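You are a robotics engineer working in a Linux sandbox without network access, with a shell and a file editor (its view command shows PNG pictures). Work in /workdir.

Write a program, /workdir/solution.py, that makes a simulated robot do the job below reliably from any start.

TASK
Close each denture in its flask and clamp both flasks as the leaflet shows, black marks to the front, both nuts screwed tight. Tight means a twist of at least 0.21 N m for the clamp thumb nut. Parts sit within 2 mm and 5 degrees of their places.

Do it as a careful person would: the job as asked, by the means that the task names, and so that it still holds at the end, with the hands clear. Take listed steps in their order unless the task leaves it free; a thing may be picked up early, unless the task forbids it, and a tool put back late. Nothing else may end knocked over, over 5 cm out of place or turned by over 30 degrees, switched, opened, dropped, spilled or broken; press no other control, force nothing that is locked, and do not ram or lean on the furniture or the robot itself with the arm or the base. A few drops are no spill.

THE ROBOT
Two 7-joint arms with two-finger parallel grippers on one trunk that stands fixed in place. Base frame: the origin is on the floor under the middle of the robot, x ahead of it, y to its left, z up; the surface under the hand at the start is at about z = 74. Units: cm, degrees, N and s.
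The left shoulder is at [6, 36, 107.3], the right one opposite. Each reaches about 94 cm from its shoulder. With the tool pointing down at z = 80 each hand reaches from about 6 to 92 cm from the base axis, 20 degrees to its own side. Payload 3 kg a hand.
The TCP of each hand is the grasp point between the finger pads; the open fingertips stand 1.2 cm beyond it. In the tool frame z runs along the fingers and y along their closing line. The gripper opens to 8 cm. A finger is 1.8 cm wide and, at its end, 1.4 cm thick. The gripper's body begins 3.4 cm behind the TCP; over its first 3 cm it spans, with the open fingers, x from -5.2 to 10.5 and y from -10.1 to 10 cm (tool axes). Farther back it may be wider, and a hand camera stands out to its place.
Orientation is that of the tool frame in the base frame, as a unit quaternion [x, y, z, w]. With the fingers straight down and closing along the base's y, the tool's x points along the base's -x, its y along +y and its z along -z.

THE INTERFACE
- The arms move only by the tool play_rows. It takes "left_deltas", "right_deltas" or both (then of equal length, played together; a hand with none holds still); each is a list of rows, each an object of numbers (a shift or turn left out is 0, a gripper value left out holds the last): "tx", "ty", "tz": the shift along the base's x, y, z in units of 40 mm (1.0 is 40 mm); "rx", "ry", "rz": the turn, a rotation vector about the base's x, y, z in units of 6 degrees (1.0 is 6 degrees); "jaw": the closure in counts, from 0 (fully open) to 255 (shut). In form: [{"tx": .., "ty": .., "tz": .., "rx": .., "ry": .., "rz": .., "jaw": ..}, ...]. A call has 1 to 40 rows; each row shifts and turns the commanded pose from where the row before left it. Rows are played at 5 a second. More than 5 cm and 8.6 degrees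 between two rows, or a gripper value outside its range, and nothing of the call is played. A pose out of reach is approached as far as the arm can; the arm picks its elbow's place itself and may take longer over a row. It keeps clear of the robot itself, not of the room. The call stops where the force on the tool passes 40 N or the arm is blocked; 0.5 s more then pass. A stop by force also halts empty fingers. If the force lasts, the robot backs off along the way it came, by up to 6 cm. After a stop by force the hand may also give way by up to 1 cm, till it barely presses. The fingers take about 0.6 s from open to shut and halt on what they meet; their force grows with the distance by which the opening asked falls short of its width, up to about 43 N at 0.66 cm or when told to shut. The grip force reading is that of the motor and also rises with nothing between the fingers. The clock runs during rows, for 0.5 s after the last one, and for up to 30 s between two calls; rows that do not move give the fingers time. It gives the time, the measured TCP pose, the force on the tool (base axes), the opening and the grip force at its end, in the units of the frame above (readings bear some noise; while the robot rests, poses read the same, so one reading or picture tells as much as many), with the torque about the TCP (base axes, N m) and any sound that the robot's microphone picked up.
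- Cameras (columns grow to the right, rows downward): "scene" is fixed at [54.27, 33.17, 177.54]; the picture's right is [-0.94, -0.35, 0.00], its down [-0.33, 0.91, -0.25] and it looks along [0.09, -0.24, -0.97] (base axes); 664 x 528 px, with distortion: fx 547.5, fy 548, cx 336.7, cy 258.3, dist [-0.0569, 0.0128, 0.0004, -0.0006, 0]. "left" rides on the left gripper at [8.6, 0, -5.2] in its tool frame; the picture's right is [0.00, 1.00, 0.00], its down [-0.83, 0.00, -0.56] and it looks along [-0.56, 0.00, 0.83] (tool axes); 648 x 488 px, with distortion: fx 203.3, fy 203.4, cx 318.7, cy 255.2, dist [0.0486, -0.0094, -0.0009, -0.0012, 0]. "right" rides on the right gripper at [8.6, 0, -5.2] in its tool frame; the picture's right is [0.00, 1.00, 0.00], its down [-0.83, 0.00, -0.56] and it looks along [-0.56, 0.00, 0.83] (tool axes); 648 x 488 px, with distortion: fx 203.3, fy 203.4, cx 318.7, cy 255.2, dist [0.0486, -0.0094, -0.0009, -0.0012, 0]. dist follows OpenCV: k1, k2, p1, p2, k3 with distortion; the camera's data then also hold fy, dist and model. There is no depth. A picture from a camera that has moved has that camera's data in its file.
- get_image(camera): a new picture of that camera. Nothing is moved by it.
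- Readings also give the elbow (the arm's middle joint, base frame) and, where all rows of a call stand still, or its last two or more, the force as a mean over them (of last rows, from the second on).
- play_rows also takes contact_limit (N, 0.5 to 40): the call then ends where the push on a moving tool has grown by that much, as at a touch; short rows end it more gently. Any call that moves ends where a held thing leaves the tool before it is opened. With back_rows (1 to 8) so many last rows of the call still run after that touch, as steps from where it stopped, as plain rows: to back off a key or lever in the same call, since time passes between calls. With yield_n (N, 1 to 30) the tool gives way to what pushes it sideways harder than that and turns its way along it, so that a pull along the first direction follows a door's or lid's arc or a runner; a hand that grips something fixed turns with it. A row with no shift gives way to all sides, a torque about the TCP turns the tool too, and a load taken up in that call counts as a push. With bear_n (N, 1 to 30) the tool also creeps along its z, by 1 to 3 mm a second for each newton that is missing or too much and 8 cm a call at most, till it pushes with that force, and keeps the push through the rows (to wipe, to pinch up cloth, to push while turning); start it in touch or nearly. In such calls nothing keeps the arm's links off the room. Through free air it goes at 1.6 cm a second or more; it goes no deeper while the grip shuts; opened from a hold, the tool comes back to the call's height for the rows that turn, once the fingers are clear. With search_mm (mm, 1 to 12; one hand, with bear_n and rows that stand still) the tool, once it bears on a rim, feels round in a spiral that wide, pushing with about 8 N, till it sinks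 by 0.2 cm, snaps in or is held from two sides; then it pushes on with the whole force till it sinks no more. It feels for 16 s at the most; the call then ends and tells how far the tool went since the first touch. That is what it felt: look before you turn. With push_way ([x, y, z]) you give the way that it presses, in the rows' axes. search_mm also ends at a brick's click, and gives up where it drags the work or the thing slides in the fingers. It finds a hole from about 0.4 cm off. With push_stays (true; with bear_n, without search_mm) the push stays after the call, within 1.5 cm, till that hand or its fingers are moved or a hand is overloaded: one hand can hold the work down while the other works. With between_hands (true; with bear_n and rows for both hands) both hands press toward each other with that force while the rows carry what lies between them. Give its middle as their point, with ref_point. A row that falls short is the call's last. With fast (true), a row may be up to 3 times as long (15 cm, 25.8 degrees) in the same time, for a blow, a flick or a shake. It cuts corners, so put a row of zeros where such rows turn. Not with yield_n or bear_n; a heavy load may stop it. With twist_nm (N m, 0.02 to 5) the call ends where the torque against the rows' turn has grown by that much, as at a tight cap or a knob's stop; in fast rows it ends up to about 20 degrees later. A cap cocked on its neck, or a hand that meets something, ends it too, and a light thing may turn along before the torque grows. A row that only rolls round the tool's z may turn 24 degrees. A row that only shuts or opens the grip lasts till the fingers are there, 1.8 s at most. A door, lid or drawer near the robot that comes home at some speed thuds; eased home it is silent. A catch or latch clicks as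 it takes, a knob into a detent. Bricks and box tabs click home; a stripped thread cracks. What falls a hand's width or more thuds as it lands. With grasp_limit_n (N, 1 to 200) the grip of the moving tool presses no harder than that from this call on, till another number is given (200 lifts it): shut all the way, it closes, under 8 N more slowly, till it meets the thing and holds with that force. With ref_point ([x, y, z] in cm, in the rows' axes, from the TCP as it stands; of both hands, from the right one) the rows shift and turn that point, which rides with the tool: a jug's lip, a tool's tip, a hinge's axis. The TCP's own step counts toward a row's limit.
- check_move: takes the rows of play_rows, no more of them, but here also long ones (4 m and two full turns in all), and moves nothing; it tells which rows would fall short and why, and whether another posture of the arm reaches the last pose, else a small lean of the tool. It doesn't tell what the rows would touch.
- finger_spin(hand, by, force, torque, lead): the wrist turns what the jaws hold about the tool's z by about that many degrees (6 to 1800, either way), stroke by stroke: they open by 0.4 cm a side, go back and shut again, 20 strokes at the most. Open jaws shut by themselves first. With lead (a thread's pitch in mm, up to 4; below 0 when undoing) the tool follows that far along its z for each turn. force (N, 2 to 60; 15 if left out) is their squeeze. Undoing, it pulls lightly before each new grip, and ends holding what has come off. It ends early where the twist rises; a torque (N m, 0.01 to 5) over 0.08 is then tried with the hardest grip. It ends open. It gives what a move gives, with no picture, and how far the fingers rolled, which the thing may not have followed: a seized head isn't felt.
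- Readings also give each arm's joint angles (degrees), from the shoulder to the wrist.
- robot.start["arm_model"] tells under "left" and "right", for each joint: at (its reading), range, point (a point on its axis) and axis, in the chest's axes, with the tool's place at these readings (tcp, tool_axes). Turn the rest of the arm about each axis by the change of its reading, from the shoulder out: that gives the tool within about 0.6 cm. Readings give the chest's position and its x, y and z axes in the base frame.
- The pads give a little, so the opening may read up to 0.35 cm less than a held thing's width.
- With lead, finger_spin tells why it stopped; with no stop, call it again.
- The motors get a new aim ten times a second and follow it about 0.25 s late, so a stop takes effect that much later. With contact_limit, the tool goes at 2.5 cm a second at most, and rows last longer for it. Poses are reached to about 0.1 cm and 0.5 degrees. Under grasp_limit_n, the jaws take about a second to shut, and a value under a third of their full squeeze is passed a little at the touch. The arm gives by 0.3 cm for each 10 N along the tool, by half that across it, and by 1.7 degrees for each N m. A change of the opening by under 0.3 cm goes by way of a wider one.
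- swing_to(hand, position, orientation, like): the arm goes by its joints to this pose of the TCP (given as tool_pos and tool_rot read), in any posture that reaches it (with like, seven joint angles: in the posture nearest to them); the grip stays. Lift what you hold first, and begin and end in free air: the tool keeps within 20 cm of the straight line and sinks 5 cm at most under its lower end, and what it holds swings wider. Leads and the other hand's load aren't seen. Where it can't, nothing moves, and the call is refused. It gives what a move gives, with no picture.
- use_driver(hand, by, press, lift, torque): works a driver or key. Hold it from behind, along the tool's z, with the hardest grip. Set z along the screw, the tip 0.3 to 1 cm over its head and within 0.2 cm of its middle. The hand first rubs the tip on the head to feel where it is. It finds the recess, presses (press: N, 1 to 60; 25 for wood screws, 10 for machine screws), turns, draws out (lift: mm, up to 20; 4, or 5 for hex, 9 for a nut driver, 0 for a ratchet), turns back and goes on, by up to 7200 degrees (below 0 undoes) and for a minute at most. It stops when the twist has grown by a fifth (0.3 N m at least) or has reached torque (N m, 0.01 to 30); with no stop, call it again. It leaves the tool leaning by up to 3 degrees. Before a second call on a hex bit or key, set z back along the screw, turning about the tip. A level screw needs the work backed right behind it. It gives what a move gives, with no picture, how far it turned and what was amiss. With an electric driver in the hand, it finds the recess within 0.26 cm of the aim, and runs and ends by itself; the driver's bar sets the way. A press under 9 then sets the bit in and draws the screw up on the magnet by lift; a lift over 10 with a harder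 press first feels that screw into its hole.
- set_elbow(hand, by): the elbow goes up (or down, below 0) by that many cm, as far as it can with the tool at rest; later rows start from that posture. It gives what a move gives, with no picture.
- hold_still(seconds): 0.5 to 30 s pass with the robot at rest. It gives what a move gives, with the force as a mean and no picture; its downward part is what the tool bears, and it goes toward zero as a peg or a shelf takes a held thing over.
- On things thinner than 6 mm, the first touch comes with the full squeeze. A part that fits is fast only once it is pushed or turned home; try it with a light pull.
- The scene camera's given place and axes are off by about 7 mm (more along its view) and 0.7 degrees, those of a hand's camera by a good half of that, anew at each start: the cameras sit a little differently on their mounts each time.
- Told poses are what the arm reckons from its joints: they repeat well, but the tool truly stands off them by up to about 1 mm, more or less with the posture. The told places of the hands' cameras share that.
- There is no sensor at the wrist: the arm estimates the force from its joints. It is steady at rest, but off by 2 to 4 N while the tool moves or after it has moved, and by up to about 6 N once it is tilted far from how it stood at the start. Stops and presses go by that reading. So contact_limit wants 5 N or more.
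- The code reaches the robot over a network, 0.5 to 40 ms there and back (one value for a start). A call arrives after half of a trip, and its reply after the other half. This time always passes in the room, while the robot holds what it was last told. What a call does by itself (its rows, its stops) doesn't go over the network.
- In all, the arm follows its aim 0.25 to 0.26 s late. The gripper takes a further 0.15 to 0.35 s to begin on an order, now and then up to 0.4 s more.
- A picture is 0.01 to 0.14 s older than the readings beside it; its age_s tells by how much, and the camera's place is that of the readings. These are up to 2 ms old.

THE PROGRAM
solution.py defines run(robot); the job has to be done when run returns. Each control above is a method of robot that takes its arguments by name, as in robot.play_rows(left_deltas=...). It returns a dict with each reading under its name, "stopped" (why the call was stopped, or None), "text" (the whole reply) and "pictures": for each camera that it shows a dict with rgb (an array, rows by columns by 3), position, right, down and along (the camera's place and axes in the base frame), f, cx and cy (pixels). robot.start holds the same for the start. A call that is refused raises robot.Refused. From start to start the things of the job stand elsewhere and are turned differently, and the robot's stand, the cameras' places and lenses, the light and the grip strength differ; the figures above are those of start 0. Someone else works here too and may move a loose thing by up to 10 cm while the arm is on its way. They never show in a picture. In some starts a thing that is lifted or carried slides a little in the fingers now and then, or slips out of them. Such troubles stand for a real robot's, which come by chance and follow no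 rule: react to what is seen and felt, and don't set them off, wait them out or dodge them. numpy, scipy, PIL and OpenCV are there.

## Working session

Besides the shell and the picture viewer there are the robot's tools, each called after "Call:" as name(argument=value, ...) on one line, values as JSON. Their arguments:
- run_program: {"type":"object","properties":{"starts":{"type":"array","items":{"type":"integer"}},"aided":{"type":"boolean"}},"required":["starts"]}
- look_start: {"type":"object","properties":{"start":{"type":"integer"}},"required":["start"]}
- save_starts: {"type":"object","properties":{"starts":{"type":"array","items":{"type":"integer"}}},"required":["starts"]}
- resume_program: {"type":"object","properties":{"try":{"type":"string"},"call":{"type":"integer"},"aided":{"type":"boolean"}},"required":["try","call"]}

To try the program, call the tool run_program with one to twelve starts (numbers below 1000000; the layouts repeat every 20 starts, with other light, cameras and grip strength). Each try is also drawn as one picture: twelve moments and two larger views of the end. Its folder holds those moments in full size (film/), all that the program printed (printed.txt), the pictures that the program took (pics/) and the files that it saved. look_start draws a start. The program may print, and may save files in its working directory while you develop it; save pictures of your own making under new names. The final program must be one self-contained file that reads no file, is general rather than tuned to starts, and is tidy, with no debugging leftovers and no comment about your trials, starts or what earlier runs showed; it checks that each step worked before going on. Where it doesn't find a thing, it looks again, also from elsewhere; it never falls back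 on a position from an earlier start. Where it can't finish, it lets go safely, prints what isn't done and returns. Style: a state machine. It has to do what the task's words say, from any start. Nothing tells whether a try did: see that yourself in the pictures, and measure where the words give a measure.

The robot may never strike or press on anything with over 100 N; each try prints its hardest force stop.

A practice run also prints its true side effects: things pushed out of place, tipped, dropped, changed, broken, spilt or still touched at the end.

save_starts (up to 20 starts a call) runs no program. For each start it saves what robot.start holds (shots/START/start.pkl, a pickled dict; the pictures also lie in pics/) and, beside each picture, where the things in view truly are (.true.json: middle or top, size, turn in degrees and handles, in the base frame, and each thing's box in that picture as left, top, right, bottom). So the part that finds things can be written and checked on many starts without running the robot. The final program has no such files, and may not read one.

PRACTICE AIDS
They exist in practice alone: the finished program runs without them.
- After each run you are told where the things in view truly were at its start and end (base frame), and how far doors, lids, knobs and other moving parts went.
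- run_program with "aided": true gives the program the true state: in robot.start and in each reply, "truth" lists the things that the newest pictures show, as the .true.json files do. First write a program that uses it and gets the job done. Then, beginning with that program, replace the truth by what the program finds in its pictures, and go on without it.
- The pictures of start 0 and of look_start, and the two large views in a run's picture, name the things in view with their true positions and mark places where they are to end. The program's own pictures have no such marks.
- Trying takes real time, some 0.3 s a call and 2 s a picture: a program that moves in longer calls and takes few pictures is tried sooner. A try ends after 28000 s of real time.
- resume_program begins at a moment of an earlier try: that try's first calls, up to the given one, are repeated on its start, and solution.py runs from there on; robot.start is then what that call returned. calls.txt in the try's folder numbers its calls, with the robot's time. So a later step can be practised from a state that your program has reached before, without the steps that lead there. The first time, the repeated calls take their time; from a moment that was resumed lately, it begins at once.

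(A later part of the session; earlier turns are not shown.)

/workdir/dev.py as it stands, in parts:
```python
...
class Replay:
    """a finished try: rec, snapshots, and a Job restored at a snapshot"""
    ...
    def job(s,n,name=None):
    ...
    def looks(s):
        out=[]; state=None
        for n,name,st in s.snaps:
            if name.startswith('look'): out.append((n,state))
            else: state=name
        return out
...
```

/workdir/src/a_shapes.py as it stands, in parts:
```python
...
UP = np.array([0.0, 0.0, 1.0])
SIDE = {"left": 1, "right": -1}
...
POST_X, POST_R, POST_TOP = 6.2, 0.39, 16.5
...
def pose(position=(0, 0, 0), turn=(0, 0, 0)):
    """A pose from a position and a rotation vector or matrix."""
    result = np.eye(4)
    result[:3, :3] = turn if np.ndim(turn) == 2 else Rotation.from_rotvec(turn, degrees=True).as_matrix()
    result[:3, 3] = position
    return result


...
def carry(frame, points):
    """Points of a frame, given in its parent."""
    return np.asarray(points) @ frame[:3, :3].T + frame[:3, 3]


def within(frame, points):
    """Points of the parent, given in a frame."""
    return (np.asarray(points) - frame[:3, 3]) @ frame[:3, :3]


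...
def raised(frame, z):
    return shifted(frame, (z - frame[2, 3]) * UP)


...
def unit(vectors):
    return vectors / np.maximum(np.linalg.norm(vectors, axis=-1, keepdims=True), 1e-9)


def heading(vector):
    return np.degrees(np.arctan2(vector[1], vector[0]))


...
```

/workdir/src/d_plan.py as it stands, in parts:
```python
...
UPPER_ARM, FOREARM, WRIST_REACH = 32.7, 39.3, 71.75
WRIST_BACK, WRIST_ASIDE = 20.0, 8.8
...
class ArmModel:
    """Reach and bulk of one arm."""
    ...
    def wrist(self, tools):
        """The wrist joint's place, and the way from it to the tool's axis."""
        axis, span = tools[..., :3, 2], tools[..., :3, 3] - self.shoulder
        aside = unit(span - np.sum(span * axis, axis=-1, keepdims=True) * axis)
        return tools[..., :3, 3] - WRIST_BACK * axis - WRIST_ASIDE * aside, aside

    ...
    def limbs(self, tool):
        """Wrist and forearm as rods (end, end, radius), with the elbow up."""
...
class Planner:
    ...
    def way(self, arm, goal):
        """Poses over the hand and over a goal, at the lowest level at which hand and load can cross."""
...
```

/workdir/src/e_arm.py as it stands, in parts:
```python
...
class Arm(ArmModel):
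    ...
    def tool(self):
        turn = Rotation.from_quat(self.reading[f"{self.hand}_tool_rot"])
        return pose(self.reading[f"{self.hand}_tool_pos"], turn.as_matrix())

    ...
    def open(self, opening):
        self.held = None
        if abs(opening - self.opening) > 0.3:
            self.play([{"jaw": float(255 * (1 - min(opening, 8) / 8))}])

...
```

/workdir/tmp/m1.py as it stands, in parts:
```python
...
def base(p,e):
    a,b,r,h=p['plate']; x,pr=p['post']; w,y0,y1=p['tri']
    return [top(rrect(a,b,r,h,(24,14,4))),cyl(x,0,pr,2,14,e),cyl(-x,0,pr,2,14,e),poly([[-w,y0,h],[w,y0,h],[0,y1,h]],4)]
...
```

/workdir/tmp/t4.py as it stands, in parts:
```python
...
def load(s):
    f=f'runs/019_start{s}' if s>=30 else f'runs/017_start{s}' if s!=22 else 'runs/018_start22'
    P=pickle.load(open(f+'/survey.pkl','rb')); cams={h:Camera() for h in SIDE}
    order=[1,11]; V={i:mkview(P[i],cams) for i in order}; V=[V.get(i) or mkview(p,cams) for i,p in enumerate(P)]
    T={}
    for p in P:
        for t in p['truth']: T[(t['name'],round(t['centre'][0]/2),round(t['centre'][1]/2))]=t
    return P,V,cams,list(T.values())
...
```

Call:
run_program(starts=[4,8,13,14,17,18,19,25], aided=true)

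```text
start 4: the program ran to its end; ended at 1305 s after 672 calls; force stops 0; side effects: none; picture: runs/033_start4/film.png
truly, at the start (base frame, cm): brass flask bottom middle [55.3, 32.5, 76.0], turned -98.0 degrees; pink denture middle [73.5, 36.0, 75.6], turned -90.0 degrees; brass flask ring middle [70.6, 27.1, 76.2], turned 22.0 degrees; brass flask cover middle [86.1, 12.8, 75.6], turned -174.0 degrees; silver flask bottom middle [56.8, -7.9, 76.1], turned 17.0 degrees; red denture middle [74.7, -21.0, 75.6], turned -40.0 degrees; silver flask ring middle [65.2, -19.4, 76.2], turned 54.0 degrees; silver flask cover middle [73.5, -8.0, 75.6], turned -90.0 degrees; blue press bar middle [58.5, 6.2, 75.3], turned 28.0 degrees; yellow clamp spring middle [56.3, 18.4, 75.9], turned 119.0 degrees; yellow clamp spring middle [62.5, 19.4, 75.9], turned -84.0 degrees; clamp thumb nut middle [82.9, -3.6, 75.6], turned 120.0 degrees; clamp thumb nut middle [84.0, -18.2, 75.6], turned 167.0 degrees; grey parts board middle [71.0, 8.5, 75.0], turned -90.0 degrees; flask clamp base middle [74.0, 8.5, 83.0], turned -90.0 degrees
truly, at the end (base frame, cm): brass flask bottom middle [73.8, 8.6, 77.8], turned -91.0 degrees; brass flask ring middle [73.8, 8.6, 79.9], turned -91.0 degrees; brass flask cover middle [73.8, 8.6, 81.5], turned -91.0 degrees; silver flask bottom middle [73.8, 8.6, 83.0], turned -91.0 degrees; silver flask ring middle [73.8, 8.6, 85.1], turned -91.0 degrees; silver flask cover middle [73.9, 8.6, 86.7], turned -91.0 degrees; blue press bar middle [73.9, 8.5, 87.4], turned 89.0 degrees; yellow clamp spring middle [73.7, 2.5, 89.0], turned 126.0 degrees; yellow clamp spring middle [73.9, 14.8, 89.0], turned -84.0 degrees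; clamp thumb nut middle [73.9, 14.8, 90.9], turned 43.0 degrees; clamp thumb nut middle [73.7, 2.4, 90.9], turned 94.0 degrees; teal t-shirt middle [68.6, -45.0, 78.5], its own corners (two of the hem, then the upper outer ends) [[73.0, -31.4, 74.6], [70.5, -45.0, 74.5], [60.9, -36.4, 74.7], [76.5, -38.0, 74.5]], the middle of its top edge [67.7, -58.9, 75.3], 13% lying open; folded teal t-shirt middle [75.1, 60.3, 76.9], turned -89.0 degrees; folded teal t-shirt middle [75.7, 60.7, 74.9], turned -91.0 degrees; grey laundry basket middle [81.5, -45.0, 76.5], turned -90.0 degrees
Setback: the pink denture isn't where it was
Both flasks are closed and clamped.

start 8: the program ran to its end; ended at 1612 s after 939 calls; force stops 0; side effects: none; picture: runs/033_start8/film.png
truly, at the start (base frame, cm): brass flask bottom middle [60.1, 14.2, 76.1], turned 2.0 degrees; pink denture middle [73.5, 26.0, 75.6], turned -90.0 degrees; brass flask ring middle [63.5, 27.0, 76.2], turned -90.0 degrees; brass flask cover middle [87.3, 3.0, 75.4], turned -89.0 degrees; silver flask bottom middle [57.5, -18.0, 76.1], turned -118.0 degrees; red denture middle [73.5, -29.0, 75.6], turned -90.0 degrees; silver flask ring middle [57.0, -33.1, 76.2], turned -163.0 degrees; silver flask cover middle [73.5, -18.0, 75.6], turned -90.0 degrees; blue press bar middle [57.8, -2.1, 75.3], turned 118.0 degrees; yellow clamp spring middle [77.2, 19.2, 75.9], turned 50.0 degrees; yellow clamp spring middle [76.8, 13.9, 75.9], turned 142.0 degrees; clamp thumb nut middle [83.2, -7.7, 75.6], turned -96.0 degrees; clamp thumb nut middle [82.8, -25.1, 75.6], turned -86.0 degrees; flask clamp base middle [74.0, -1.5, 83.0], turned -90.0 degrees; grey parts board middle [71.0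, -1.5, 75.0], turned -90.0 degrees; folded teal t-shirt middle [75.1, 50.3, 76.9], turned -89.0 degrees
truly, at the end (base frame, cm): brass flask bottom middle [74.0, -1.5, 77.8], turned -90.0 degrees; brass flask ring middle [74.0, -1.5, 79.9], turned -89.0 degrees; brass flask cover middle [73.9, -1.6, 81.7], turned 90.0 degrees; silver flask bottom middle [73.9, -1.6, 83.4], turned -89.0 degrees; red denture middle [73.5, -29.0, 75.6], turned -90.0 degrees; silver flask ring middle [57.0, -33.1, 76.2], turned -163.0 degrees; silver flask cover middle [66.2, -26.5, 75.6], turned -120.0 degrees; blue press bar middle [57.8, -2.1, 75.3], turned 118.0 degrees; yellow clamp spring middle [77.2, 19.2, 75.9], turned 50.0 degrees; yellow clamp spring middle [76.8, 13.9, 75.9], turned 142.0 degrees; clamp thumb nut middle [64.6, 3.9, 75.6], turned -86.0 degrees; clamp thumb nut middle [82.8, -25.1, 75.6], turned -86.0 degrees; teal t-shirt middle [68.6, -55.0, 78.5], its own corners (two of the hem, then the upper outer ends) [[73.0, -41.4, 74.6], [70.5, -55.0, 74.5], [60.9, -46.4, 74.7], [76.5, -48.0, 74.5]], the middle of its top edge [67.7, -68.9, 75.3], 13% lying open; folded teal t-shirt middle [75.1, 50.3, 76.9], turned -89.0 degrees; folded teal t-shirt middle [75.7, 50.7, 74.9], turned -91.0 degrees
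Setback: the silver flask bottom doesn't seem to sit in its place
Not found: silver flask bottom
Setback: the silver flask bottom doesn't seem to sit in its place
Not found: silver flask bottom
Setback: the silver flask bottom doesn't seem to sit in its place
Not found: silver flask bottom
Setback: the silver flask bottom doesn't seem to sit in its place
Not found: silver flask bottom
Not found: brass flask cover, silver flask bottom
Not found: brass flask cover
Not found: brass flask ring, brass flask cover, silver flask bottom
Not done: not in the clamp are brass flask ring, brass flask cover, silver flask bottom, red denture, silver flask ring, silver flask cover, blue press bar, yellow spring, yellow spring, black nut, black nut
Not done: the nuts aren't both tight.

start 13: the program ran to its end; ended at 2034 s after 1266 calls; force stops 0; side effects: none; picture: runs/033_start13/film.png
truly, at the start (base frame, cm): brass flask bottom middle [55.6, 26.3, 76.0], turned -15.0 degrees; pink denture middle [73.5, 36.0, 75.6], turned -90.0 degrees; brass flask ring middle [81.9, 37.5, 76.2], turned 83.0 degrees; brass flask cover middle [73.5, 25.0, 75.6], turned -90.0 degrees; silver flask bottom middle [62.8, 12.1, 76.1], turned 82.0 degrees; red denture middle [73.5, -19.0, 75.6], turned -90.0 degrees; silver flask ring middle [57.5, -22.4, 76.2], turned 63.0 degrees; silver flask cover middle [73.5, -8.0, 75.6], turned -90.0 degrees; blue press bar middle [54.5, 6.8, 75.0], turned -94.0 degrees; yellow clamp spring middle [84.0, 0.1, 75.9], turned 100.0 degrees; yellow clamp spring middle [94.3, 33.5, 75.1], turned -7.0 degrees; clamp thumb nut middle [80.7, -4.7, 75.6], turned 66.0 degrees; clamp thumb nut middle [82.0, -13.5, 75.6], turned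 -90.0 degrees; teal t-shirt middle [68.6, -45.0, 78.5], its own corners (two of the hem, then the upper outer ends) [[73.0, -31.4, 74.6], [70.5, -45.0, 74.5], [60.9, -36.4, 74.7], [76.5, -38.0, 74.5]], the middle of its top edge [67.7, -58.9, 75.3], 13% lying open; flask clamp base middle [74.0, 8.5, 83.0], turned -90.0 degrees; grey parts board middle [71.0, 8.5, 75.0], turned -90.0 degrees
truly, at the end (base frame, cm): brass flask bottom middle [73.9, 8.4, 77.8], turned -90.0 degrees; brass flask ring middle [73.9, 8.5, 79.9], turned -90.0 degrees; brass flask cover middle [73.9, 8.4, 81.5], turned -90.0 degrees; silver flask bottom middle [73.9, 8.4, 83.0], turned -90.0 degrees; silver flask ring middle [73.9, 8.4, 85.1], turned -90.0 degrees; silver flask cover middle [74.0, 8.4, 86.7], turned -90.0 degrees; blue press bar middle [74.0, 8.5, 87.4], turned -91.0 degrees; yellow clamp spring middle [74.0, 14.6, 89.0], turned 40.0 degrees; yellow clamp spring middle [73.9, 2.3, 89.0], turned -16.0 degrees; clamp thumb nut middle [87.8, -8.1, 75.5], turned 97.0 degrees; clamp thumb nut middle [74.0, 2.3, 91.5], turned -8.0 degrees; teal t-shirt middle [68.6, -45.0, 78.5], its own corners (two of the hem, then the upper outer ends) [[73.0, -31.4, 74.6], [70.5, -45.0, 74.5], [60.9, -36.4, 74.7], [76.5, -38.0, 74.5]], the middle of its top edge [67.7, -58.9, 75.3], 13% lying open; folded teal t-shirt middle [75.1, 60.3, 76.9], turned -89.0 degrees; folded teal t-shirt middle [75.7, 60.7, 74.9], turned -91.0 degrees; grey laundry basket middle [81.5, -45.0, 76.5], turned -90.0 degrees
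Setback: the black nut isn't in the fingers as it should be
Not found: black nut
Setback: the black nut isn't where it was
Not found: black nut
Not found: black nut
Setback: there is no way to get at the black nut
Setback: there is no way to get at the black nut
Setback: there is no way to get at the black nut
Not found: black nut
Not found: black nut
Setback: there is no way to get at the black nut
Setback: there is no way to get at the black nut
Setback: there is no way to get at the black nut
Setback: there is no way to get at the black nut
Not done: not in the clamp are black nut
Not done: the nuts aren't both tight.

start 14: the program ran to its end; ended at 882 s after 491 calls; force stops 2, the hardest at 40 N; side effects: none; picture: runs/033_start14/film.png
truly, at the start (base frame, cm): brass flask bottom middle [77.3, 27.2, 76.1], turned 31.0 degrees; pink denture middle [73.5, 36.0, 75.6], turned -90.0 degrees; brass flask ring middle [63.5, 37.0, 76.2], turned -90.0 degrees; brass flask cover middle [75.7, -7.1, 75.6], turned -86.0 degrees; silver flask bottom middle [61.3, 12.1, 76.1], turned 83.0 degrees; red denture middle [73.5, -19.0, 75.6], turned -90.0 degrees; silver flask ring middle [56.5, -16.9, 76.2], turned 39.0 degrees; silver flask cover middle [86.9, 14.2, 75.5], turned 113.0 degrees; blue press bar middle [53.5, -0.7, 74.5], turned 89.0 degrees; yellow clamp spring middle [65.4, -5.7, 75.9], turned 129.0 degrees; yellow clamp spring middle [87.5, 3.0, 75.1], turned -134.0 degrees; clamp thumb nut middle [83.8, -6.4, 75.6], turned 79.0 degrees; clamp thumb nut middle [82.3, -16.3, 75.6], turned -146.0 degrees; grey parts board middle [71.0, 8.5, 75.0], turned -90.0 degrees; flask clamp base middle [74.0, 8.5, 83.0], turned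 -90.0 degrees; teal t-shirt middle [68.6, -45.0, 78.5], its own corners (two of the hem, then the upper outer ends) [[73.0, -31.4, 74.6], [70.4, -45.0, 74.5], [60.9, -36.4, 74.7], [76.5, -38.0, 74.5]], the middle of its top edge [67.7, -59.0, 75.3], 13% lying open
truly, at the end (base frame, cm): brass flask bottom middle [83.8, 37.8, 76.1], turned 30.0 degrees; pink denture middle [73.5, 36.0, 75.6], turned -90.0 degrees; brass flask ring middle [63.5, 37.0, 76.2], turned -90.0 degrees; brass flask cover middle [75.7, -7.1, 75.6], turned -86.0 degrees; silver flask bottom middle [61.3, 12.1, 76.1], turned 83.0 degrees; red denture middle [73.5, -19.0, 75.6], turned -90.0 degrees; silver flask ring middle [56.5, -16.9, 76.2], turned 39.0 degrees; silver flask cover middle [87.0, 14.2, 75.5], turned 113.0 degrees; blue press bar middle [53.5, -0.7, 74.5], turned 89.0 degrees; yellow clamp spring middle [65.4, -5.7, 75.9], turned 129.0 degrees; yellow clamp spring middle [87.5, 3.0, 75.1], turned -134.0 degrees; clamp thumb nut middle [83.8, -6.4, 75.6], turned 79.0 degrees; clamp thumb nut middle [82.3, -16.3, 75.6], turned -146.0 degrees; teal t-shirt middle [68.6, -45.0, 78.5], its own corners (two of the hem, then the upper outer ends) [[73.0, -31.4, 74.6], [70.4, -45.0, 74.5], [60.9, -36.4, 74.7], [76.5, -38.0, 74.5]], the middle of its top edge [67.7, -59.0, 75.3], 13% lying open; flask clamp base middle [74.1, 20.7, 83.0], turned -91.0 degrees; folded teal t-shirt middle [75.2, 60.2, 76.9], turned -89.0 degrees
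Setback: the left arm stopped in row 4 (left hand): the arm was blocked (hand on something outside); the commanded pose is now the measured one
Setback: the left arm stopped in row 4 (left hand): the arm was blocked (hand on something outside); the commanded pose is now the measured one
Setback: the left arm stopped in row 4 (left hand): the arm was blocked (hand on something outside); the commanded pose is now the measured one
Setback: the left arm stopped in row 4 (left hand): the arm was blocked (hand on something outside); the commanded pose is now the measured one
Setback: the left arm stopped in row 4 (left hand): the arm was blocked (hand on something outside); the commanded pose is now the measured one
Setback: the left arm stopped in row 4 (left hand): the arm was blocked (hand on something outside); the commanded pose is now the measured one
Setback: the left arm stopped in row 4 (left hand): the force on the tool passed its limit at 40 N (the readings are from after the stop); the commanded pose is now the measured one
Setback: the left arm stopped in row 4 (left hand): the force on the tool passed its limit at 40 N (the readings are from after the stop); the commanded pose is now the measured one
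Setback: the left arm stopped in row 4 (left hand): the arm was blocked (hand on something outside); the commanded pose is now the measured one
Not done: not in the clamp are brass flask bottom, pink denture, brass flask ring, brass flask cover, silver flask bottom, red denture, silver flask ring, silver flask cover, blue press bar, yellow spring, yellow spring, black nut, black nut
Not done: the nuts aren't both tight.

start 17: the program ran to its end; ended at 280 s after 148 calls; force stops 0; side effects: fk brass low on the floor; picture: runs/033_start17/film.png
truly, at the start (base frame, cm): brass flask bottom middle [84.1, 3.1, 76.1], turned -101.0 degrees; pink denture middle [75.9, 23.6, 75.6], turned 128.0 degrees; brass flask ring middle [78.3, 13.9, 76.2], turned -90.0 degrees; brass flask cover middle [65.5, 14.5, 75.6], turned -116.0 degrees; silver flask bottom middle [61.5, -4.4, 76.1], turned -13.0 degrees; red denture middle [73.5, -29.0, 75.6], turned -90.0 degrees; silver flask ring middle [61.1, -32.0, 76.2], turned 88.0 degrees; silver flask cover middle [71.4, -16.8, 75.6], turned -60.0 degrees; blue press bar middle [55.1, 12.0, 75.1], turned 83.0 degrees; yellow clamp spring middle [82.0, 27.1, 75.9], turned 17.0 degrees; yellow clamp spring middle [88.6, 10.8, 75.1], turned -103.0 degrees; clamp thumb nut middle [83.0, -14.2, 75.6], turned -165.0 degrees; clamp thumb nut middle [82.6, -26.4, 75.6], turned 175.0 degrees; grey parts board middle [71.0, -1.5, 75.0], turned -90.0 degrees; flask clamp base middle [74.0, -1.5, 83.0], turned -90.0 degrees
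truly, at the end (base frame, cm): brass flask bottom middle [39.6, -39.7, 1.3], turned -176.0 degrees; pink denture middle [75.9, 23.6, 75.6], turned 128.0 degrees; brass flask ring middle [64.7, 28.0, 76.2], turned -90.0 degrees; brass flask cover middle [64.6, 11.9, 75.6], turned -90.0 degrees; silver flask bottom middle [61.5, -4.4, 76.1], turned -13.0 degrees; red denture middle [73.5, -29.0, 75.6], turned -90.0 degrees; silver flask ring middle [61.1, -32.0, 76.2], turned 88.0 degrees; silver flask cover middle [71.4, -16.8, 75.6], turned -60.0 degrees; blue press bar middle [55.1, 12.0, 75.1], turned 83.0 degrees; yellow clamp spring middle [82.0, 27.1, 75.9], turned 17.0 degrees; yellow clamp spring middle [88.6, 10.8, 75.1], turned -103.0 degrees; clamp thumb nut middle [83.0, -14.2, 75.6], turned -165.0 degrees; clamp thumb nut middle [82.6, -26.4, 75.6], turned 175.0 degrees; teal t-shirt middle [68.6, -55.0, 78.5], its own corners (two of the hem, then the upper outer ends) [[73.0, -41.4, 74.6], [70.4, -55.0, 74.5], [60.9, -46.4, 74.7], [76.5, -48.0, 74.5]], the middle of its top edge [67.7, -69.0, 75.3], 13% lying open; folded teal t-shirt middle [75.2, 50.2, 76.9], turned -89.0 degrees; folded teal t-shirt middle [75.7, 50.7, 74.9], turned -91.0 degrees
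Setback: the right arm didn't get there
Setback: the right arm didn't get there
Setback: it found no way there; nothing moved
Setback: it found no way there; nothing moved
Setback: it found no way there; nothing moved
Setback: it found no way there; nothing moved
Setback: it found no way there; nothing moved
Setback: it found no way there; nothing moved
Setback: it found no way there; nothing moved
Not done: not in the clamp are brass flask bottom, pink denture, brass flask ring, brass flask cover, silver flask bottom, red denture, silver flask ring, silver flask cover, blue press bar, yellow spring, yellow spring, black nut, black nut
Not done: the nuts aren't both tight.

start 18: the program ran to its end; ended at 1635 s after 867 calls; force stops 1, the hardest at 40 N; side effects: none; picture: runs/033_start18/film.png
truly, at the start (base frame, cm): brass flask bottom middle [58.8, 20.5, 76.1], turned -14.0 degrees; pink denture middle [73.5, 31.0, 75.6], turned -90.0 degrees; brass flask ring middle [60.0, 31.7, 76.2], turned 95.0 degrees; brass flask cover middle [73.5, 20.0, 75.6], turned -90.0 degrees; silver flask bottom middle [54.5, 4.5, 75.8], turned 87.0 degrees; red denture middle [73.8, -21.9, 75.6], turned -10.0 degrees; silver flask ring middle [82.7, -26.5, 76.2], turned -3.0 degrees; silver flask cover middle [56.4, -27.8, 75.6], turned 2.0 degrees; blue press bar middle [61.3, -15.7, 75.3], turned -38.0 degrees; yellow clamp spring middle [84.1, -1.9, 75.9], turned 33.0 degrees; yellow clamp spring middle [85.5, 17.8, 75.9], turned -153.0 degrees; clamp thumb nut middle [83.3, -12.8, 75.6], turned -103.0 degrees; clamp thumb nut middle [82.0, -18.5, 75.6], turned -90.0 degrees
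truly, at the end (base frame, cm): brass flask bottom middle [73.9, 3.3, 77.8], turned -90.0 degrees; brass flask ring middle [73.8, 3.3, 79.9], turned -90.0 degrees; brass flask cover middle [73.8, 3.4, 81.5], turned -90.0 degrees; silver flask bottom middle [73.8, 3.3, 83.0], turned -90.0 degrees; silver flask ring middle [73.8, 3.3, 85.1], turned -90.0 degrees; silver flask cover middle [73.8, 3.3, 86.7], turned -90.0 degrees; blue press bar middle [73.9, 3.3, 87.4], turned -91.0 degrees; yellow clamp spring middle [73.9, -2.9, 89.0], turned 34.0 degrees; yellow clamp spring middle [73.9, 9.4, 89.0], turned -126.0 degrees; clamp thumb nut middle [73.9, -2.9, 90.9], turned -137.0 degrees; clamp thumb nut middle [73.9, 9.5, 90.9], turned -130.0 degrees; teal t-shirt middle [68.7, -50.4, 78.5], its own corners (two of the hem, then the upper outer ends) [[72.9, -36.8, 74.6], [70.5, -50.4, 74.5], [60.9, -41.9, 74.7], [76.5, -43.4, 74.5]], the middle of its top edge [67.9, -64.4, 75.3], 13% lying open; folded teal t-shirt middle [75.2, 55.2, 76.9], turned -89.0 degrees; folded teal t-shirt middle [75.7, 55.7, 74.9], turned -91.0 degrees
Setback: the silver flask cover isn't in the fingers as it should be
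Setback: the left arm stopped in row 1 (left hand): the force on the tool passed its limit at 40 N (the readings are from after the stop); the commanded pose is now the measured one
Both flasks are closed and clamped.

start 19: the program ran to its end; ended at 1433 s after 728 calls; force stops 0; side effects: none; picture: runs/033_start19/film.png
truly, at the start (base frame, cm): brass flask bottom middle [60.4, 21.7, 76.1], turned -7.0 degrees; pink denture middle [72.2, 31.5, 75.6], turned -34.0 degrees; brass flask ring middle [80.8, 31.8, 76.2], turned 82.0 degrees; brass flask cover middle [73.5, 20.0, 75.6], turned -90.0 degrees; silver flask bottom middle [63.4, -9.3, 76.1], turned -99.0 degrees; red denture middle [73.5, -24.0, 75.6], turned -90.0 degrees; silver flask ring middle [83.2, -28.2, 76.2], turned -1.0 degrees; silver flask cover middle [62.3, -26.6, 75.6], turned -152.0 degrees; blue press bar middle [62.3, 5.5, 75.3], turned 95.0 degrees; yellow clamp spring middle [88.9, 16.2, 75.1], turned 57.0 degrees; yellow clamp spring middle [82.1, 19.8, 75.9], turned -170.0 degrees; clamp thumb nut middle [82.0, -13.0, 75.6], turned 141.0 degrees; clamp thumb nut middle [80.7, -21.8, 75.6], turned -117.0 degrees; teal t-shirt middle [68.6, -50.0, 78.5], its own corners (two of the hem, then the upper outer ends) [[73.0, -36.4, 74.6], [70.5, -50.0, 74.5], [60.9, -41.4, 74.7], [76.5, -43.0, 74.5]], the middle of its top edge [67.7, -63.9, 75.3], 13% lying open; flask clamp base middle [74.0, 3.5, 83.0], turned -90.0 degrees; grey parts board middle [71.0, 3.5, 75.0], turned -90.0 degrees
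truly, at the end (base frame, cm): brass flask bottom middle [74.0, 3.5, 77.8], turned -90.0 degrees; brass flask ring middle [73.9, 3.5, 79.9], turned -90.0 degrees; brass flask cover middle [73.9, 3.5, 81.5], turned -90.0 degrees; silver flask bottom middle [73.9, 3.5, 83.0], turned -90.0 degrees; silver flask ring middle [73.9, 3.5, 85.1], turned -90.0 degrees; silver flask cover middle [73.9, 3.5, 86.7], turned -91.0 degrees; blue press bar middle [74.1, 3.5, 87.4], turned 90.0 degrees; yellow clamp spring middle [74.0, -2.6, 89.0], turned -87.0 degrees; yellow clamp spring middle [74.0, 9.6, 89.0], turned -172.0 degrees; clamp thumb nut middle [74.0, 9.7, 90.9], turned 95.0 degrees; clamp thumb nut middle [74.0, -2.7, 90.9], turned -136.0 degrees; teal t-shirt middle [68.6, -50.0, 78.5], its own corners (two of the hem, then the upper outer ends) [[73.0, -36.4, 74.6], [70.5, -50.0, 74.5], [60.9, -41.4, 74.7], [76.5, -43.0, 74.5]], the middle of its top edge [67.7, -63.9, 75.3], 13% lying open; folded teal t-shirt middle [75.1, 55.3, 76.9], turned -89.0 degrees; folded teal t-shirt middle [75.7, 55.7, 74.9], turned -91.0 degrees
Setback: the fingers didn't get down to the brass flask ring
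Setback: the yellow spring isn't in the fingers as it should be
Both flasks are closed and clamped.

start 25: the program ran to its end; ended at 1671 s after 1100 calls; force stops 0; side effects: none; picture: runs/033_start25/film.png
truly, at the start (base frame, cm): brass flask bottom middle [55.0, 22.3, 75.9], turned -87.0 degrees; pink denture middle [73.5, 36.0, 75.6], turned -90.0 degrees; brass flask ring middle [68.8, 27.1, 76.2], turned -175.0 degrees; brass flask cover middle [83.0, 34.4, 75.6], turned 121.0 degrees; silver flask bottom middle [83.1, -23.5, 76.1], turned -11.0 degrees; red denture middle [73.5, -19.0, 75.6], turned -90.0 degrees; silver flask ring middle [64.5, -22.0, 76.2], turned -32.0 degrees; silver flask cover middle [71.2, -8.2, 75.6], turned 72.0 degrees; blue press bar middle [57.6, -4.4, 75.3], turned 131.0 degrees; yellow clamp spring middle [52.6, 7.9, 75.1], turned 139.0 degrees; yellow clamp spring middle [89.3, 19.6, 75.1], turned 63.0 degrees; clamp thumb nut middle [82.1, 0.1, 75.6], turned 176.0 degrees; clamp thumb nut middle [82.0, -13.5, 75.6], turned -90.0 degrees; teal t-shirt middle [68.6, -45.0, 78.5], its own corners (two of the hem, then the upper outer ends) [[73.0, -31.4, 74.6], [70.5, -45.0, 74.5], [60.9, -36.4, 74.7], [76.5, -38.0, 74.5]], the middle of its top edge [67.7, -58.9, 75.3], 13% lying open; grey parts board middle [71.0, 8.5, 75.0], turned -90.0 degrees; flask clamp base middle [74.0, 8.5, 83.0], turned -90.0 degrees
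truly, at the end (base frame, cm): brass flask bottom middle [74.0, 8.5, 77.8], turned -90.0 degrees; brass flask ring middle [73.9, 8.5, 79.9], turned -90.0 degrees; brass flask cover middle [73.9, 8.4, 81.5], turned -90.0 degrees; silver flask bottom middle [73.9, 8.4, 83.0], turned -90.0 degrees; silver flask ring middle [73.9, 8.4, 85.1], turned -91.0 degrees; silver flask cover middle [73.9, 8.4, 86.7], turned -91.0 degrees; blue press bar middle [74.0, 8.5, 87.4], turned 89.0 degrees; yellow clamp spring middle [73.9, 14.8, 89.0], turned 143.0 degrees; yellow clamp spring middle [73.9, 2.3, 89.0], turned 47.0 degrees; clamp thumb nut middle [79.0, -7.2, 75.6], turned -173.0 degrees; clamp thumb nut middle [73.9, 2.3, 90.9], turned 16.0 degrees; teal t-shirt middle [68.6, -45.0, 78.5], its own corners (two of the hem, then the upper outer ends) [[73.0, -31.4, 74.6], [70.5, -45.0, 74.5], [60.9, -36.4, 74.7], [76.5, -38.0, 74.5]], the middle of its top edge [67.7, -58.9, 75.3], 13% lying open; folded teal t-shirt middle [75.1, 60.3, 76.9], turned -89.0 degrees; folded teal t-shirt middle [75.7, 60.7, 74.9], turned -91.0 degrees; grey laundry basket middle [81.5, -45.0, 76.5], turned -90.0 degrees
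Setback: the brass flask ring isn't in the fingers as it should be
Setback: the black nut isn't in the fingers as it should be
Setback: the black nut doesn't seem to sit in its place
Setback: there is no way to get at the black nut
Setback: there is no way to get at the black nut
Setback: there is no way to get at the black nut
Not found: black nut
Setback: there is no way to get at the yellow spring
Not found: black nut
Not found: black nut
Setback: there is no way to get at the yellow spring
Not found: black nut
Setback: there is no way to get at the yellow spring
Not done: not in the clamp are yellow spring, black nut, black nut
Not done: the nuts aren't both tight.
```

```bash
cd /workdir; cat >> dev.py <<'E'
def calls(R,a,b,w=110):
    for i in range(a,min(b,len(R.rec))+1):
        n,k,o=R.rec[i-1]
        if isinstance(o,str) or n in('get_image','check_move'): print(i,n,o if isinstance(o,str) else o['text'][:w] if n=='check_move' else ''); continue
        h=k.get('hand') or [x for x in k if 'deltas' in x][0][:-7]
        e=(Rotation.from_quat(o[h+'_tool_rot'])*Rotation.from_quat([0,1,0,0]).inv()).as_euler('ZXY',degrees=True).round().astype(int)
        print(i,h[0],len(k.get(h+'_deltas',())),np.round(o[h+'_tool_pos'],1),e,'F',np.round(o[h+'_contact_force']).astype(int),'q',np.round(o[h+'_joint angles']).astype(int),*[l[:w] for l in o['text'].split('\n') if not l.startswith(('time_s','left','right','chest','stops so'))])
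E
./lg 033_start17 | tail -36 | head -22; ./py - <<'E'
from dev import *
R=Replay('033_start17'); calls(R,108,125,230); calls(R,144,148)
E
```

```text
 80 hold [-0.52 0.08 1.34] pitch 0.2 w5.79 s0.95 ERR [-0.02 -0.21 -0.09] yaw -0.3 tilt 0.1/0
 80 park cpu92
 83 lower touch=True above=0.93 
 89 CHOOSE clamp base [74.1 -1.5 75.6] c27 right PULL[ 0. 13.4] yrp[ 90. -0. -11.] [ 9.6 -2.7 2. ] o4.0 [] f8.5 -> slide_base
 89 slide_base cpu104
 101 CHOOSE brass bottom [84.1 3.1 75.8] c25 right yrp[-101. 4. 45.] [2.8 0. 2.3] o7.4 [] f6.2 
 115 hold [-0.32 -0.09 3.8 ] pitch 60.5 w5.8 s0.89 ERR [-0.04 0.14 -0.07] yaw -0.2 tilt 16.3/17
 115 park cpu106
 117 SETBACK the right arm didn't get there
 117 recover cpu106
 119 park cpu106
 121 SETBACK the right arm didn't get there
 121 recover cpu106
 123 park cpu106
 125 REFUSED it found no way there; nothing moved
 125 recover cpu106
 127 park cpu106
 128 REFUSED it found no way there; nothing moved
 128 recover cpu107
 130 park cpu107
 131 REFUSED it found no way there; nothing moved
 131 recover cpu107
108 r 1 [83.4  0.6 79.5] [-102    4   45] F [-1 -1  0] q [15 75 13 48 42 39 86]
109 r 1 [83.4  0.6 79.5] [-102    4   45] F [-2 -1  0] q [15 75 13 48 42 39 86]
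110 r 1 [83.5  0.5 79.5] [-102    4   45] F [-1  0  0] q [15 76 12 47 42 40 87]
111 r 9 [83.5  0.6 77. ] [-102    4   45] F [-1 -1  0] q [16 80 13 42 42 40 87]
112 r 1 [83.5  0.5 77.1] [-102    4   45] F [ 0 -1  1] q [16 80 13 43 42 40 86]
113 r 2 [83.5  0.6 79. ] [-102    4   45] F [-1 -1 -4] q [15 76 12 47 42 39 87]
114 r 3 [83.5  0.6 79. ] [-102    4   45] F [-2 -2 -4] q [15 76 12 47 42 39 87]
115 get_image 
116 r 11 [ 55.6 -17.   82.6] [-150    0   61] F [-2 -1 -4] q [ 49  24 -28 141 164  45  18]
117 r 2 [ 55.6 -17.3  79.6] [-149   -1   60] F [-2  0 -5] q [ 29  26 -10 139 164  47  10]
118 l 3 [ 48.   40.1 104. ] [0 0 0] F [1 1 0] q [-26 -21  20 144   8  56 -12]
119 r 3 [ 55.6 -17.2  79.5] [-149   -1   61] F [-2  0 -4] q [ 29  26 -10 139 164  47  10]
120 r 40 [ 55.8 -17.3  81.1] [-144   10   58] F [-2  0 -4] q [ 76  37 -50 140 163  48  25]
121 r 2 [ 56.  -17.4  81.2] [-137   11   44] F [ 0  0 -1] q [ 74  35 -48 135 145  33  33]
122 l 3 [ 48.  40. 104.] [0 0 0] F [1 0 0] q [-26 -20  20 144   8  56 -12]
123 r 3 [ 56.  -17.4  81.2] [-137   11   44] F [ 0 -1 -1] q [ 74  35 -48 135 145  33  33]
124 r 21 [ 48.  -39.9 103.8] [ 0  0 -1] F [ 0  0 -6] q [ 119   33 -127  144   30   61  -29]
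125 swing_to it found no way there; nothing moved
144 r 40 [ 48.  -39.9  91.9] [ 0  0 -1] F [-1 -1 -4] q [ 108   16 -110  151   26   37  -24]
145 r 40 [ 48.  -39.9  79.9] [ 0  0 -1] F [ 0 -1 -4] q [ 46  22 -42 148  46  20 -39]
146 r 20 [ 48.1 -39.9  73.9] [ 0  0 -1] F [-2  0 -5] q [ 33  32 -27 143  62  16 -51]
147 r 1 [ 48.  -39.9  73.9] [ 0  0 -1] F [ 0 -1  1] q [ 33  32 -27 143  62  16 -51] heard: thud, thud
148 r 10 [ 48.  -40.1 104. ] [0 0 0] F [-2 -1  0] q [ 47 -31 -50 143 -27  60  16]
```

```bash
cd /workdir; ./py - <<'E'
from dev import *
rows=[]
for d in sorted(glob.glob('runs/03[123]*')):
    R=Replay(d[5:])
    for h in SIDE:
        A=ArmModel(h,R.start)
        for n,k,o in R.rec[::3]:
            if isinstance(o,dict) and h+'_deltas' in k and n=='play_rows':
                T=pose(o[h+'_tool_pos'],Rotation.from_quat(o[h+'_tool_rot']).as_matrix()); w,_=A.wrist(T); e=A.limbs(T)[-1][1]
                f=unit(w-e); lat=unit(np.cross(UP,f)); dn=np.cross(lat,f); z=T[:3,2]
                q=o[h+'_joint angles']; rows.append((z@dn,z@lat*A.side,q[4],q[5],q[1],q[2],e[2]-o[h+'_elbow'][2]))
X=np.array(rows)
for lo,hi in itertools.pairwise((-1,-.5,-.3,-.1,0,.1,.2,.3,.5,.7,1)):
    m=(X[:,0]>=lo)&(X[:,0]<hi)
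    if m.any(): print(lo,m.sum(),'|q5|',np.percentile(abs(X[m,2]),[0,50,100]).round(),'q6',np.percentile(X[m,3],[0,50,100]).round(),'elbow low',np.percentile(X[m,6],[0,50,95,100]).round(1))
E
./lg 033_start14 | sed -n 2,16p; ./py - <<'E'
from dev import *
R=Replay('033_start14'); n=[x[0] for x in R.snaps if x[1]=='recover'][0]; calls(R,n-2,n,60)
E
```

```text
-1 1 |q5| [145. 145. 145.] q6 [33. 33. 33.] elbow low [-1.7 -1.7 -1.7 -1.7]
-0.3 1 |q5| [83. 83. 83.] q6 [50. 50. 50.] elbow low [4.6 4.6 4.6 4.6]
-0.1 4 |q5| [57. 79. 96.] q6 [-21.  -2.  15.] elbow low [-1.   0.1  1.5  1.6]
0 3 |q5| [ 3. 66. 76.] q6 [-1.  4. 14.] elbow low [ 0.1  0.7 14.5 16. ]
0.1 10 |q5| [23. 50. 79.] q6 [-3.  3. 14.] elbow low [-0.5  0.6  1.1  1.1]
0.2 20 |q5| [ 1. 44. 72.] q6 [ 2.  6. 25.] elbow low [-0.8 -0.3  0.7  1.3]
0.3 70 |q5| [ 3. 44. 73.] q6 [ 8. 19. 42.] elbow low [-0.9 -0.   1.7  4.4]
0.5 342 |q5| [ 0. 31. 72.] q6 [20. 33. 75.] elbow low [-1.1  0.6  4.1  8.9]
0.7 2696 |q5| [ 0. 22. 70.] q6 [ 33.  58. 103.] elbow low [-1.1  0.7  4.1 10. ]
 46 CHOOSE brass bottom [77.3 27.2 75.8] c0 left yrp[31. 0. 0.] [-0.4 0. 1.7] o7.4 [] f6.1 
 62 hold [-0.43 -0. 1.76] pitch 0.1 w5.81 s0.92 ERR [ 0.05 0.01 -0.09] yaw -0.4 tilt 0.3/0
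 62 park cpu46
 65 lower touch=True above=0.95 
 71 CHOOSE clamp base [73.9 8.4 75.6] c29 right PULL[ 0. 13.4] yrp[ 90. -0. -11.] [ 9.6 -2.7 2. ] o4.0 [] f8.5 -> slide_base
 71 slide_base cpu48
 84 CHOOSE yellow spring [87.4 2.9 75.1] c13 left yrp[160. -0. 45.] [0. 0. 2.2] o3.3 [] f0.0 
 86 play_rows ['the left wrist leant on something, up to 17 N']
 86 SETBACK the left arm stopped in row 4 (left hand): the arm was blocked (hand on something outside); the commanded pose is now the measured one
 86 recover cpu50
 87 play_rows ['the left wrist leant on something, up to 9 N']
 88 play_rows ['the left wrist leant on something, up to 9 N']
 88 survey cpu50
 89 play_rows ['the left wrist leant on something, up to 9 N']
 135 CHOOSE yellow spring [87.4 2.9 75.1] c13 left yrp[161. 0. 45.] [ 0. -0. 2.2] o3.3 [] f0.0 
84 check_move every row is in reach
85 l 31 [87.6  3.  91.4] [160   0  45] F [1 0 0] q [   8   62   20   64  -47   14 -148]
86 l 4 [87.6  2.9 85.6] [160   0  45] F [ 0 -1 -1] q [  10   70   17   58  -48   11 -146] the left wrist leant on something, up to 17 N stopped in row 4 (left hand): the arm was blocked (hand on s
```

```bash
cd /workdir && ./py - <<'E'
from dev import *
R=Replay('033_start14'); j=R.job(86,'recover'); a=j.plan.arm; sc=j.scene; print('base',sc.base.pose[:3,3],'posts',carry(sc.base.pose,[(x,0,POST_TOP) for x in(-6.2,6.2)]))
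o=R.rec[85][2]; print('elbow',o['left_elbow'])
M=R.start['arm_model']['left']; q=o['left_joint angles']; T=pose()
for i in range(7):
    p=carry(T,M['point'][i]); ax=T[:3,:3]@M['axis'][i]; print(i+1,p+[0,0,107.3],ax)
    T=pose(p)@pose(turn=ax*(q[i]-M['at'][i]))@pose(-p)@T
for z in (85.6,83,80,76.2):
  t=raised(a.tool,z); P=carry(sc.base.pose,sc.base.shape.balls[:,:3]); out=[]
  for A,B,r in a.limbs(t):
    s=np.clip((P-A)@(B-A)/np.sum((B-A)**2),0,1); out.append(round((np.linalg.norm(P-A-s[:,None]*(B-A),axis=1)-r-.39).min(),1))
  print(z,np.array(out),a.wrist(t)[0])
print(a.limbs(a.tool))
E
grep -h "leant" runs/0[23]*/log.txt | sed -E 's/^ *[0-9]+ +//' | cut -c1-60 | sort | uniq -c | sort -rn | head -5; grep -l leant runs/0[23]*/log.txt
```

```text
base [74.09 20.64 74.8 ] posts [[74.26 26.84 91.3 ]
 [73.91 14.44 91.3 ]]
elbow [37.5, 28.1, 110.8]
1 [  6.   36.  107.3] [ 0.  0. -1.]
2 [  6.   36.  107.3] [0.17 0.99 0.  ]
3 [ 35.23  30.9  118.17] [-0.93  0.16 -0.34]
4 [ 37.5   28.1  110.73] [ 0.26  0.93 -0.27]
5 [70.59 14.17 94.83] [-0.72  0.37  0.58]
6 [70.59 14.17 94.83] [0.65 0.65 0.39]
7 [80.94  5.23 92.56] [-0.67  0.24  0.7 ]
85.6 [ 5.2  1.7  1.2  9.4 16.4] [68.65 10.41 93.4 ]
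83 [ 3.8  0.8  0.7  9.2 15.3] [68.66 10.43 90.8 ]
80 [ 2.5  0.5  0.7  9.2 14.4] [68.67 10.46 87.8 ]
76.2 [ 1.5  0.5  0.7  7.8 14.1] [68.69 10.5  84.01]
[(array([77.91,  6.38, 95.74]), array([ 72.22,   8.44, 101.71]), 4.5), (array([74.23,  7.71, 99.61]), array([68.65, 10.41, 93.36]), 5.0), (array([68.65, 10.41, 93.36]), array([65.35,  2.58, 92.92]), 5.5), (array([65.35,  2.58, 92.92]), array([ 50.53,  13.49, 102.09]), 5.0), (array([ 53.74,  16.5 , 101.4 ]), array([ 36.09,  23.7 , 110.91]), 6.0)]
      7 play_rows ['the left wrist leant on something, up to 12 N', 
      6 play_rows ['the left wrist leant on something, up to 8 N', '
      3 play_rows ['the left wrist leant on something, up to 9 N']
      2 play_rows ['the left wrist leant on something, up to 7 N', '
      2 play_rows ['the left wrist leant on something, up to 6 N', '
runs/033_start14/log.txt
runs/033_start8/log.txt
```

```bash
cd /workdir && cat > tmp/w.py <<'E'
from dev import *
def joints(M,q):
    T=pose(); out=[]
    for i in range(7):
        p=carry(T,M['point'][i]); ax=T[:3,:3]@M['axis'][i]; out.append(p+[0,0,107.3]); T=pose(p)@pose(turn=ax*(q[i]-M['at'][i]))@pose(-p)@T
    return out
rows=[]
for d in sorted(glob.glob('runs/03[23]*')):
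    R=Replay(d[5:])
    for h in SIDE:
        A=ArmModel(h,R.start)
        for n,k,o in R.rec[::3]:
            if isinstance(o,dict) and h+'_deltas' in k and n=='play_rows' and o[h+'_tool_pos'][0]>66:
                T=pose(o[h+'_tool_pos'],Rotation.from_quat(o[h+'_tool_rot']).as_matrix()); w0,_=A.wrist(T); q=o[h+'_joint angles']; J=joints(R.start['arm_model'][h],q)
                w=w0; z=T[:3,2]; E=[]
                for it in range(4):
                    L=min(np.linalg.norm(w-A.shoulder),WRIST_REACH); way=unit(w-A.shoulder)
                    dip=np.arccos((L*L+FOREARM**2-UPPER_ARM**2)/(2*L*FOREARM))+np.radians(12.1)
                    f=np.cos(dip)*way-np.sin(dip)*unit(UP-way[2]*way); aside=unit(f-(f@z)*z); w=T[:3,3]-WRIST_BACK*z-WRIST_ASIDE*aside; E.append(np.linalg.norm(w-J[4]))
                rows.append((q[5],np.linalg.norm(w0-J[4]),*E))
X=np.array(rows)
for lo,hi in itertools.pairwise((-40,10,20,30,45,60,120)):
    m=(X[:,0]>=lo)&(X[:,0]<hi)
    if m.any(): print(lo,m.sum(),np.median(X[m,1:],0),np.max(X[m,1:],0))
E
./py tmp/w.py; grep -B3 -A1 leant runs/033_start8/log.txt | cut -c1-150 | head -12
```

```text
-40 6 [ 8.59 14.01  8.73 13.78  8.75] [10.76 15.24 10.56 15.18 10.54]
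10 21 [4.19 2.48 3.67 1.74 3.38] [9.44 3.72 4.95 3.81 4.93]
20 30 [2.64 2.7  2.71 2.23 2.09] [6.26 3.71 3.59 3.62 3.61]
30 443 [1.96 1.73 1.75 1.75 1.75] [5.49 4.85 5.02 4.96 4.98]
45 646 [1.81 1.78 1.77 1.78 1.78] [4.73 4.99 4.93 4.94 4.94]
60 935 [1.67 1.61 1.62 1.62 1.62] [4.22 4.19 4.19 4.19 4.19]
 111 CHOOSE black nut [83.2 -7.7 75.6] c6 right  yrp[-160.   -0.   12.] [-0.4 -0.2  1.5] o4.7 []  f0.0 -> approach
 116   seen ERR [-0.03 -0.2   0.  ] yaw 0.0 tilt 0.0/0 true [83.2, -7.7, 75.6]
 124   lower touch=False above=0.05 F=[0.3, -0.4, 2.6]
 125    play_rows ['the right wrist leant on something, up to 7 N']
 126    play_rows ['the right wrist leant on something, up to 6 N']
 128   hold [0.04 0.08 1.6 ] pitch 11.9 w2.98 s0.79 ERR [-0.09 -0.19 -0.06] yaw -0.0 tilt 0.3/0 true [83.2, -7.8, 77.6]
```

```bash
cd /workdir; cat > tmp/w.py <<'E'
from dev import *
import os
def joints(M,q):
    T=pose(); out=[]
    for i in range(7):
        p=carry(T,M['point'][i]); ax=T[:3,:3]@M['axis'][i]; out.append(p+[0,0,107.3]); T=pose(p)@pose(turn=ax*(q[i]-M['at'][i]))@pose(-p)@T
    return np.array(out)
if not os.path.exists('tmp/w.pkl'):
  rows=[]
  for d in sorted(glob.glob('runs/03[023]*')):
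    R=Replay(d[5:])
    for n,s in R.looks():
        if s in('approach','grasp','place','park','slide_base','pull'):
            _,k,o=R.rec[n-2]; h=[x for x in k if 'deltas' in x][0][:-7]; q=o[h+'_joint angles']
            rows.append((h,pose(o[h+'_tool_pos'],Rotation.from_quat(o[h+'_tool_rot']).as_matrix()),q,joints(R.start['arm_model'][h],q),s))
  pickle.dump(rows,open('tmp/w.pkl','wb'))
rows=pickle.load(open('tmp/w.pkl','rb')); st=pickle.load(open('shots/0/start.pkl','rb')); AM={h:ArmModel(h,st) for h in SIDE}
if __name__=='__main__':
  X=[]
  for h,T,q,J,s in rows:
    A=AM[h]; way=unit(J[4]-J[0]); up=unit(UP-way[2]*way); out=A.side*np.cross(up,way); e=J[3]-J[0]
    X.append((heading((e@up,e@out)),A.side*heading(way),np.linalg.norm(J[4]-J[0]),T[:3,2]@out,q[4]))
  X=np.array(X); print(np.percentile(X[:,0],[1,10,50,90,99]))
  F=np.c_[np.ones(len(X)),X[:,1:4]]; c=np.linalg.lstsq(F,X[:,0],rcond=None)[0]; print(c,np.std(X[:,0]-F@c),np.std(X[:,0]))
  for phi in (0,10,15,20,25):
    E=[]
    for h,T,q,J,s in rows:
        A=AM[h]; w,aside=A.wrist(T); z=T[:3,2]; e0=np.linalg.norm(w-J[4])
        for it in range(3):
            L=min(np.linalg.norm(w-A.shoulder),WRIST_REACH); way=unit(w-A.shoulder); up=unit(UP-way[2]*way); up=np.cos(np.radians(phi))*up+np.sin(np.radians(phi))*A.side*np.cross(up,way)
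            dip=np.arccos((L*L+FOREARM**2-UPPER_ARM**2)/(2*L*FOREARM))+np.radians(12.1)
            f=np.cos(dip)*way-np.sin(dip)*up; aside=unit(aside+unit(f-(f@z)*z)); w=T[:3,3]-WRIST_BACK*z-WRIST_ASIDE*aside
        E.append((e0,np.linalg.norm(w-J[4]),q[5]))
    E=np.array(E); print(phi,np.percentile(E[:,:2],[50,90,99],axis=0).T.ravel(),np.percentile(E[E[:,2]<40,:2],[50,90,100],axis=0).T.ravel())
E
./py tmp/w.py;  ./py - <<'E'
from tmp.w import *
R=Replay('033_start8'); calls(R,124,126,50); j=R.job(128,'look'); a=j.arm; sc=j.scene; o=R.rec[124][2]; a.reading=o; J=joints(st['arm_model']['right'],o['right_joint angles']); print(J[3],J[4],a.wrist(a.tool)[0],carry(sc.base.pose,[(x,0,POST_TOP) for x in(-6.2,6.2)]))
P=carry(sc.base.pose,sc.base.shape.balls[:,:3]); out=[]
for A,B,r in a.limbs(a.tool):
    s=np.clip((P-A)@(B-A)/np.sum((B-A)**2),0,1); out.append(round((np.linalg.norm(P-A-s[:,None]*(B-A),axis=1)-r-.39).min(),1))
print(np.array(out),a.tool[:3],within(a.tool,carry(sc.base.pose,(6.2,0,POST_TOP))))
E
```

```text
[-29.66   2.18  15.5   32.27  42.74]
[-9.18  0.01  0.42 -6.81] 12.343662379963499 12.782031457837707
0 [2.11 3.73 6.46 1.97 3.62 6.03] [ 2.33  4.46 14.09  2.02  4.09 14.83]
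10 [2.11 3.73 6.46 1.21 2.52 4.59] [ 2.33  4.46 14.09  1.17  2.74  6.51]
15 [2.11 3.73 6.46 1.01 2.22 5.31] [ 2.33  4.46 14.09  1.05  3.06  7.13]
20 [2.11 3.73 6.46 1.06 2.44 5.82] [ 2.33  4.46 14.09  1.33  3.67  7.5 ]
25 [2.11 3.73 6.46 1.11 2.91 6.31] [ 2.33  4.46 14.09  1.72  4.2   7.72]
124 r 9 [82.7 -8.  76.4] [-160    0   12] F [0 0 3] q [  10   72   18   53  -23   45 -171]
125 r 1 [82.7 -8.  76.3] [-160    0   12] F [ 0 -1  1] q [  10   72   18   54  -23   44 -171] the right wrist leant on something, up to 7 N
126 r 2 [82.7 -8.1 78.3] [-160    0   12] F [-1  0  0] q [  10   69   18   56  -23   45 -171] the right wrist leant on something, up to 6 N
[ 37.54 -27.77 109.48] [ 71.06 -13.6   94.71] [ 70.64 -12.37  94.02] [[ 73.95  -4.44  91.3 ]
 [ 74.33 -16.84  91.3 ]]
[ 2.4  1.   0.6  1.5 15.4] [[ 0.92  0.34  0.2  82.7 ]
 [ 0.34 -0.94  0.07 -7.98]
 [ 0.21  0.   -0.98 76.34]] [ -7.48   5.47 -16.92]
```

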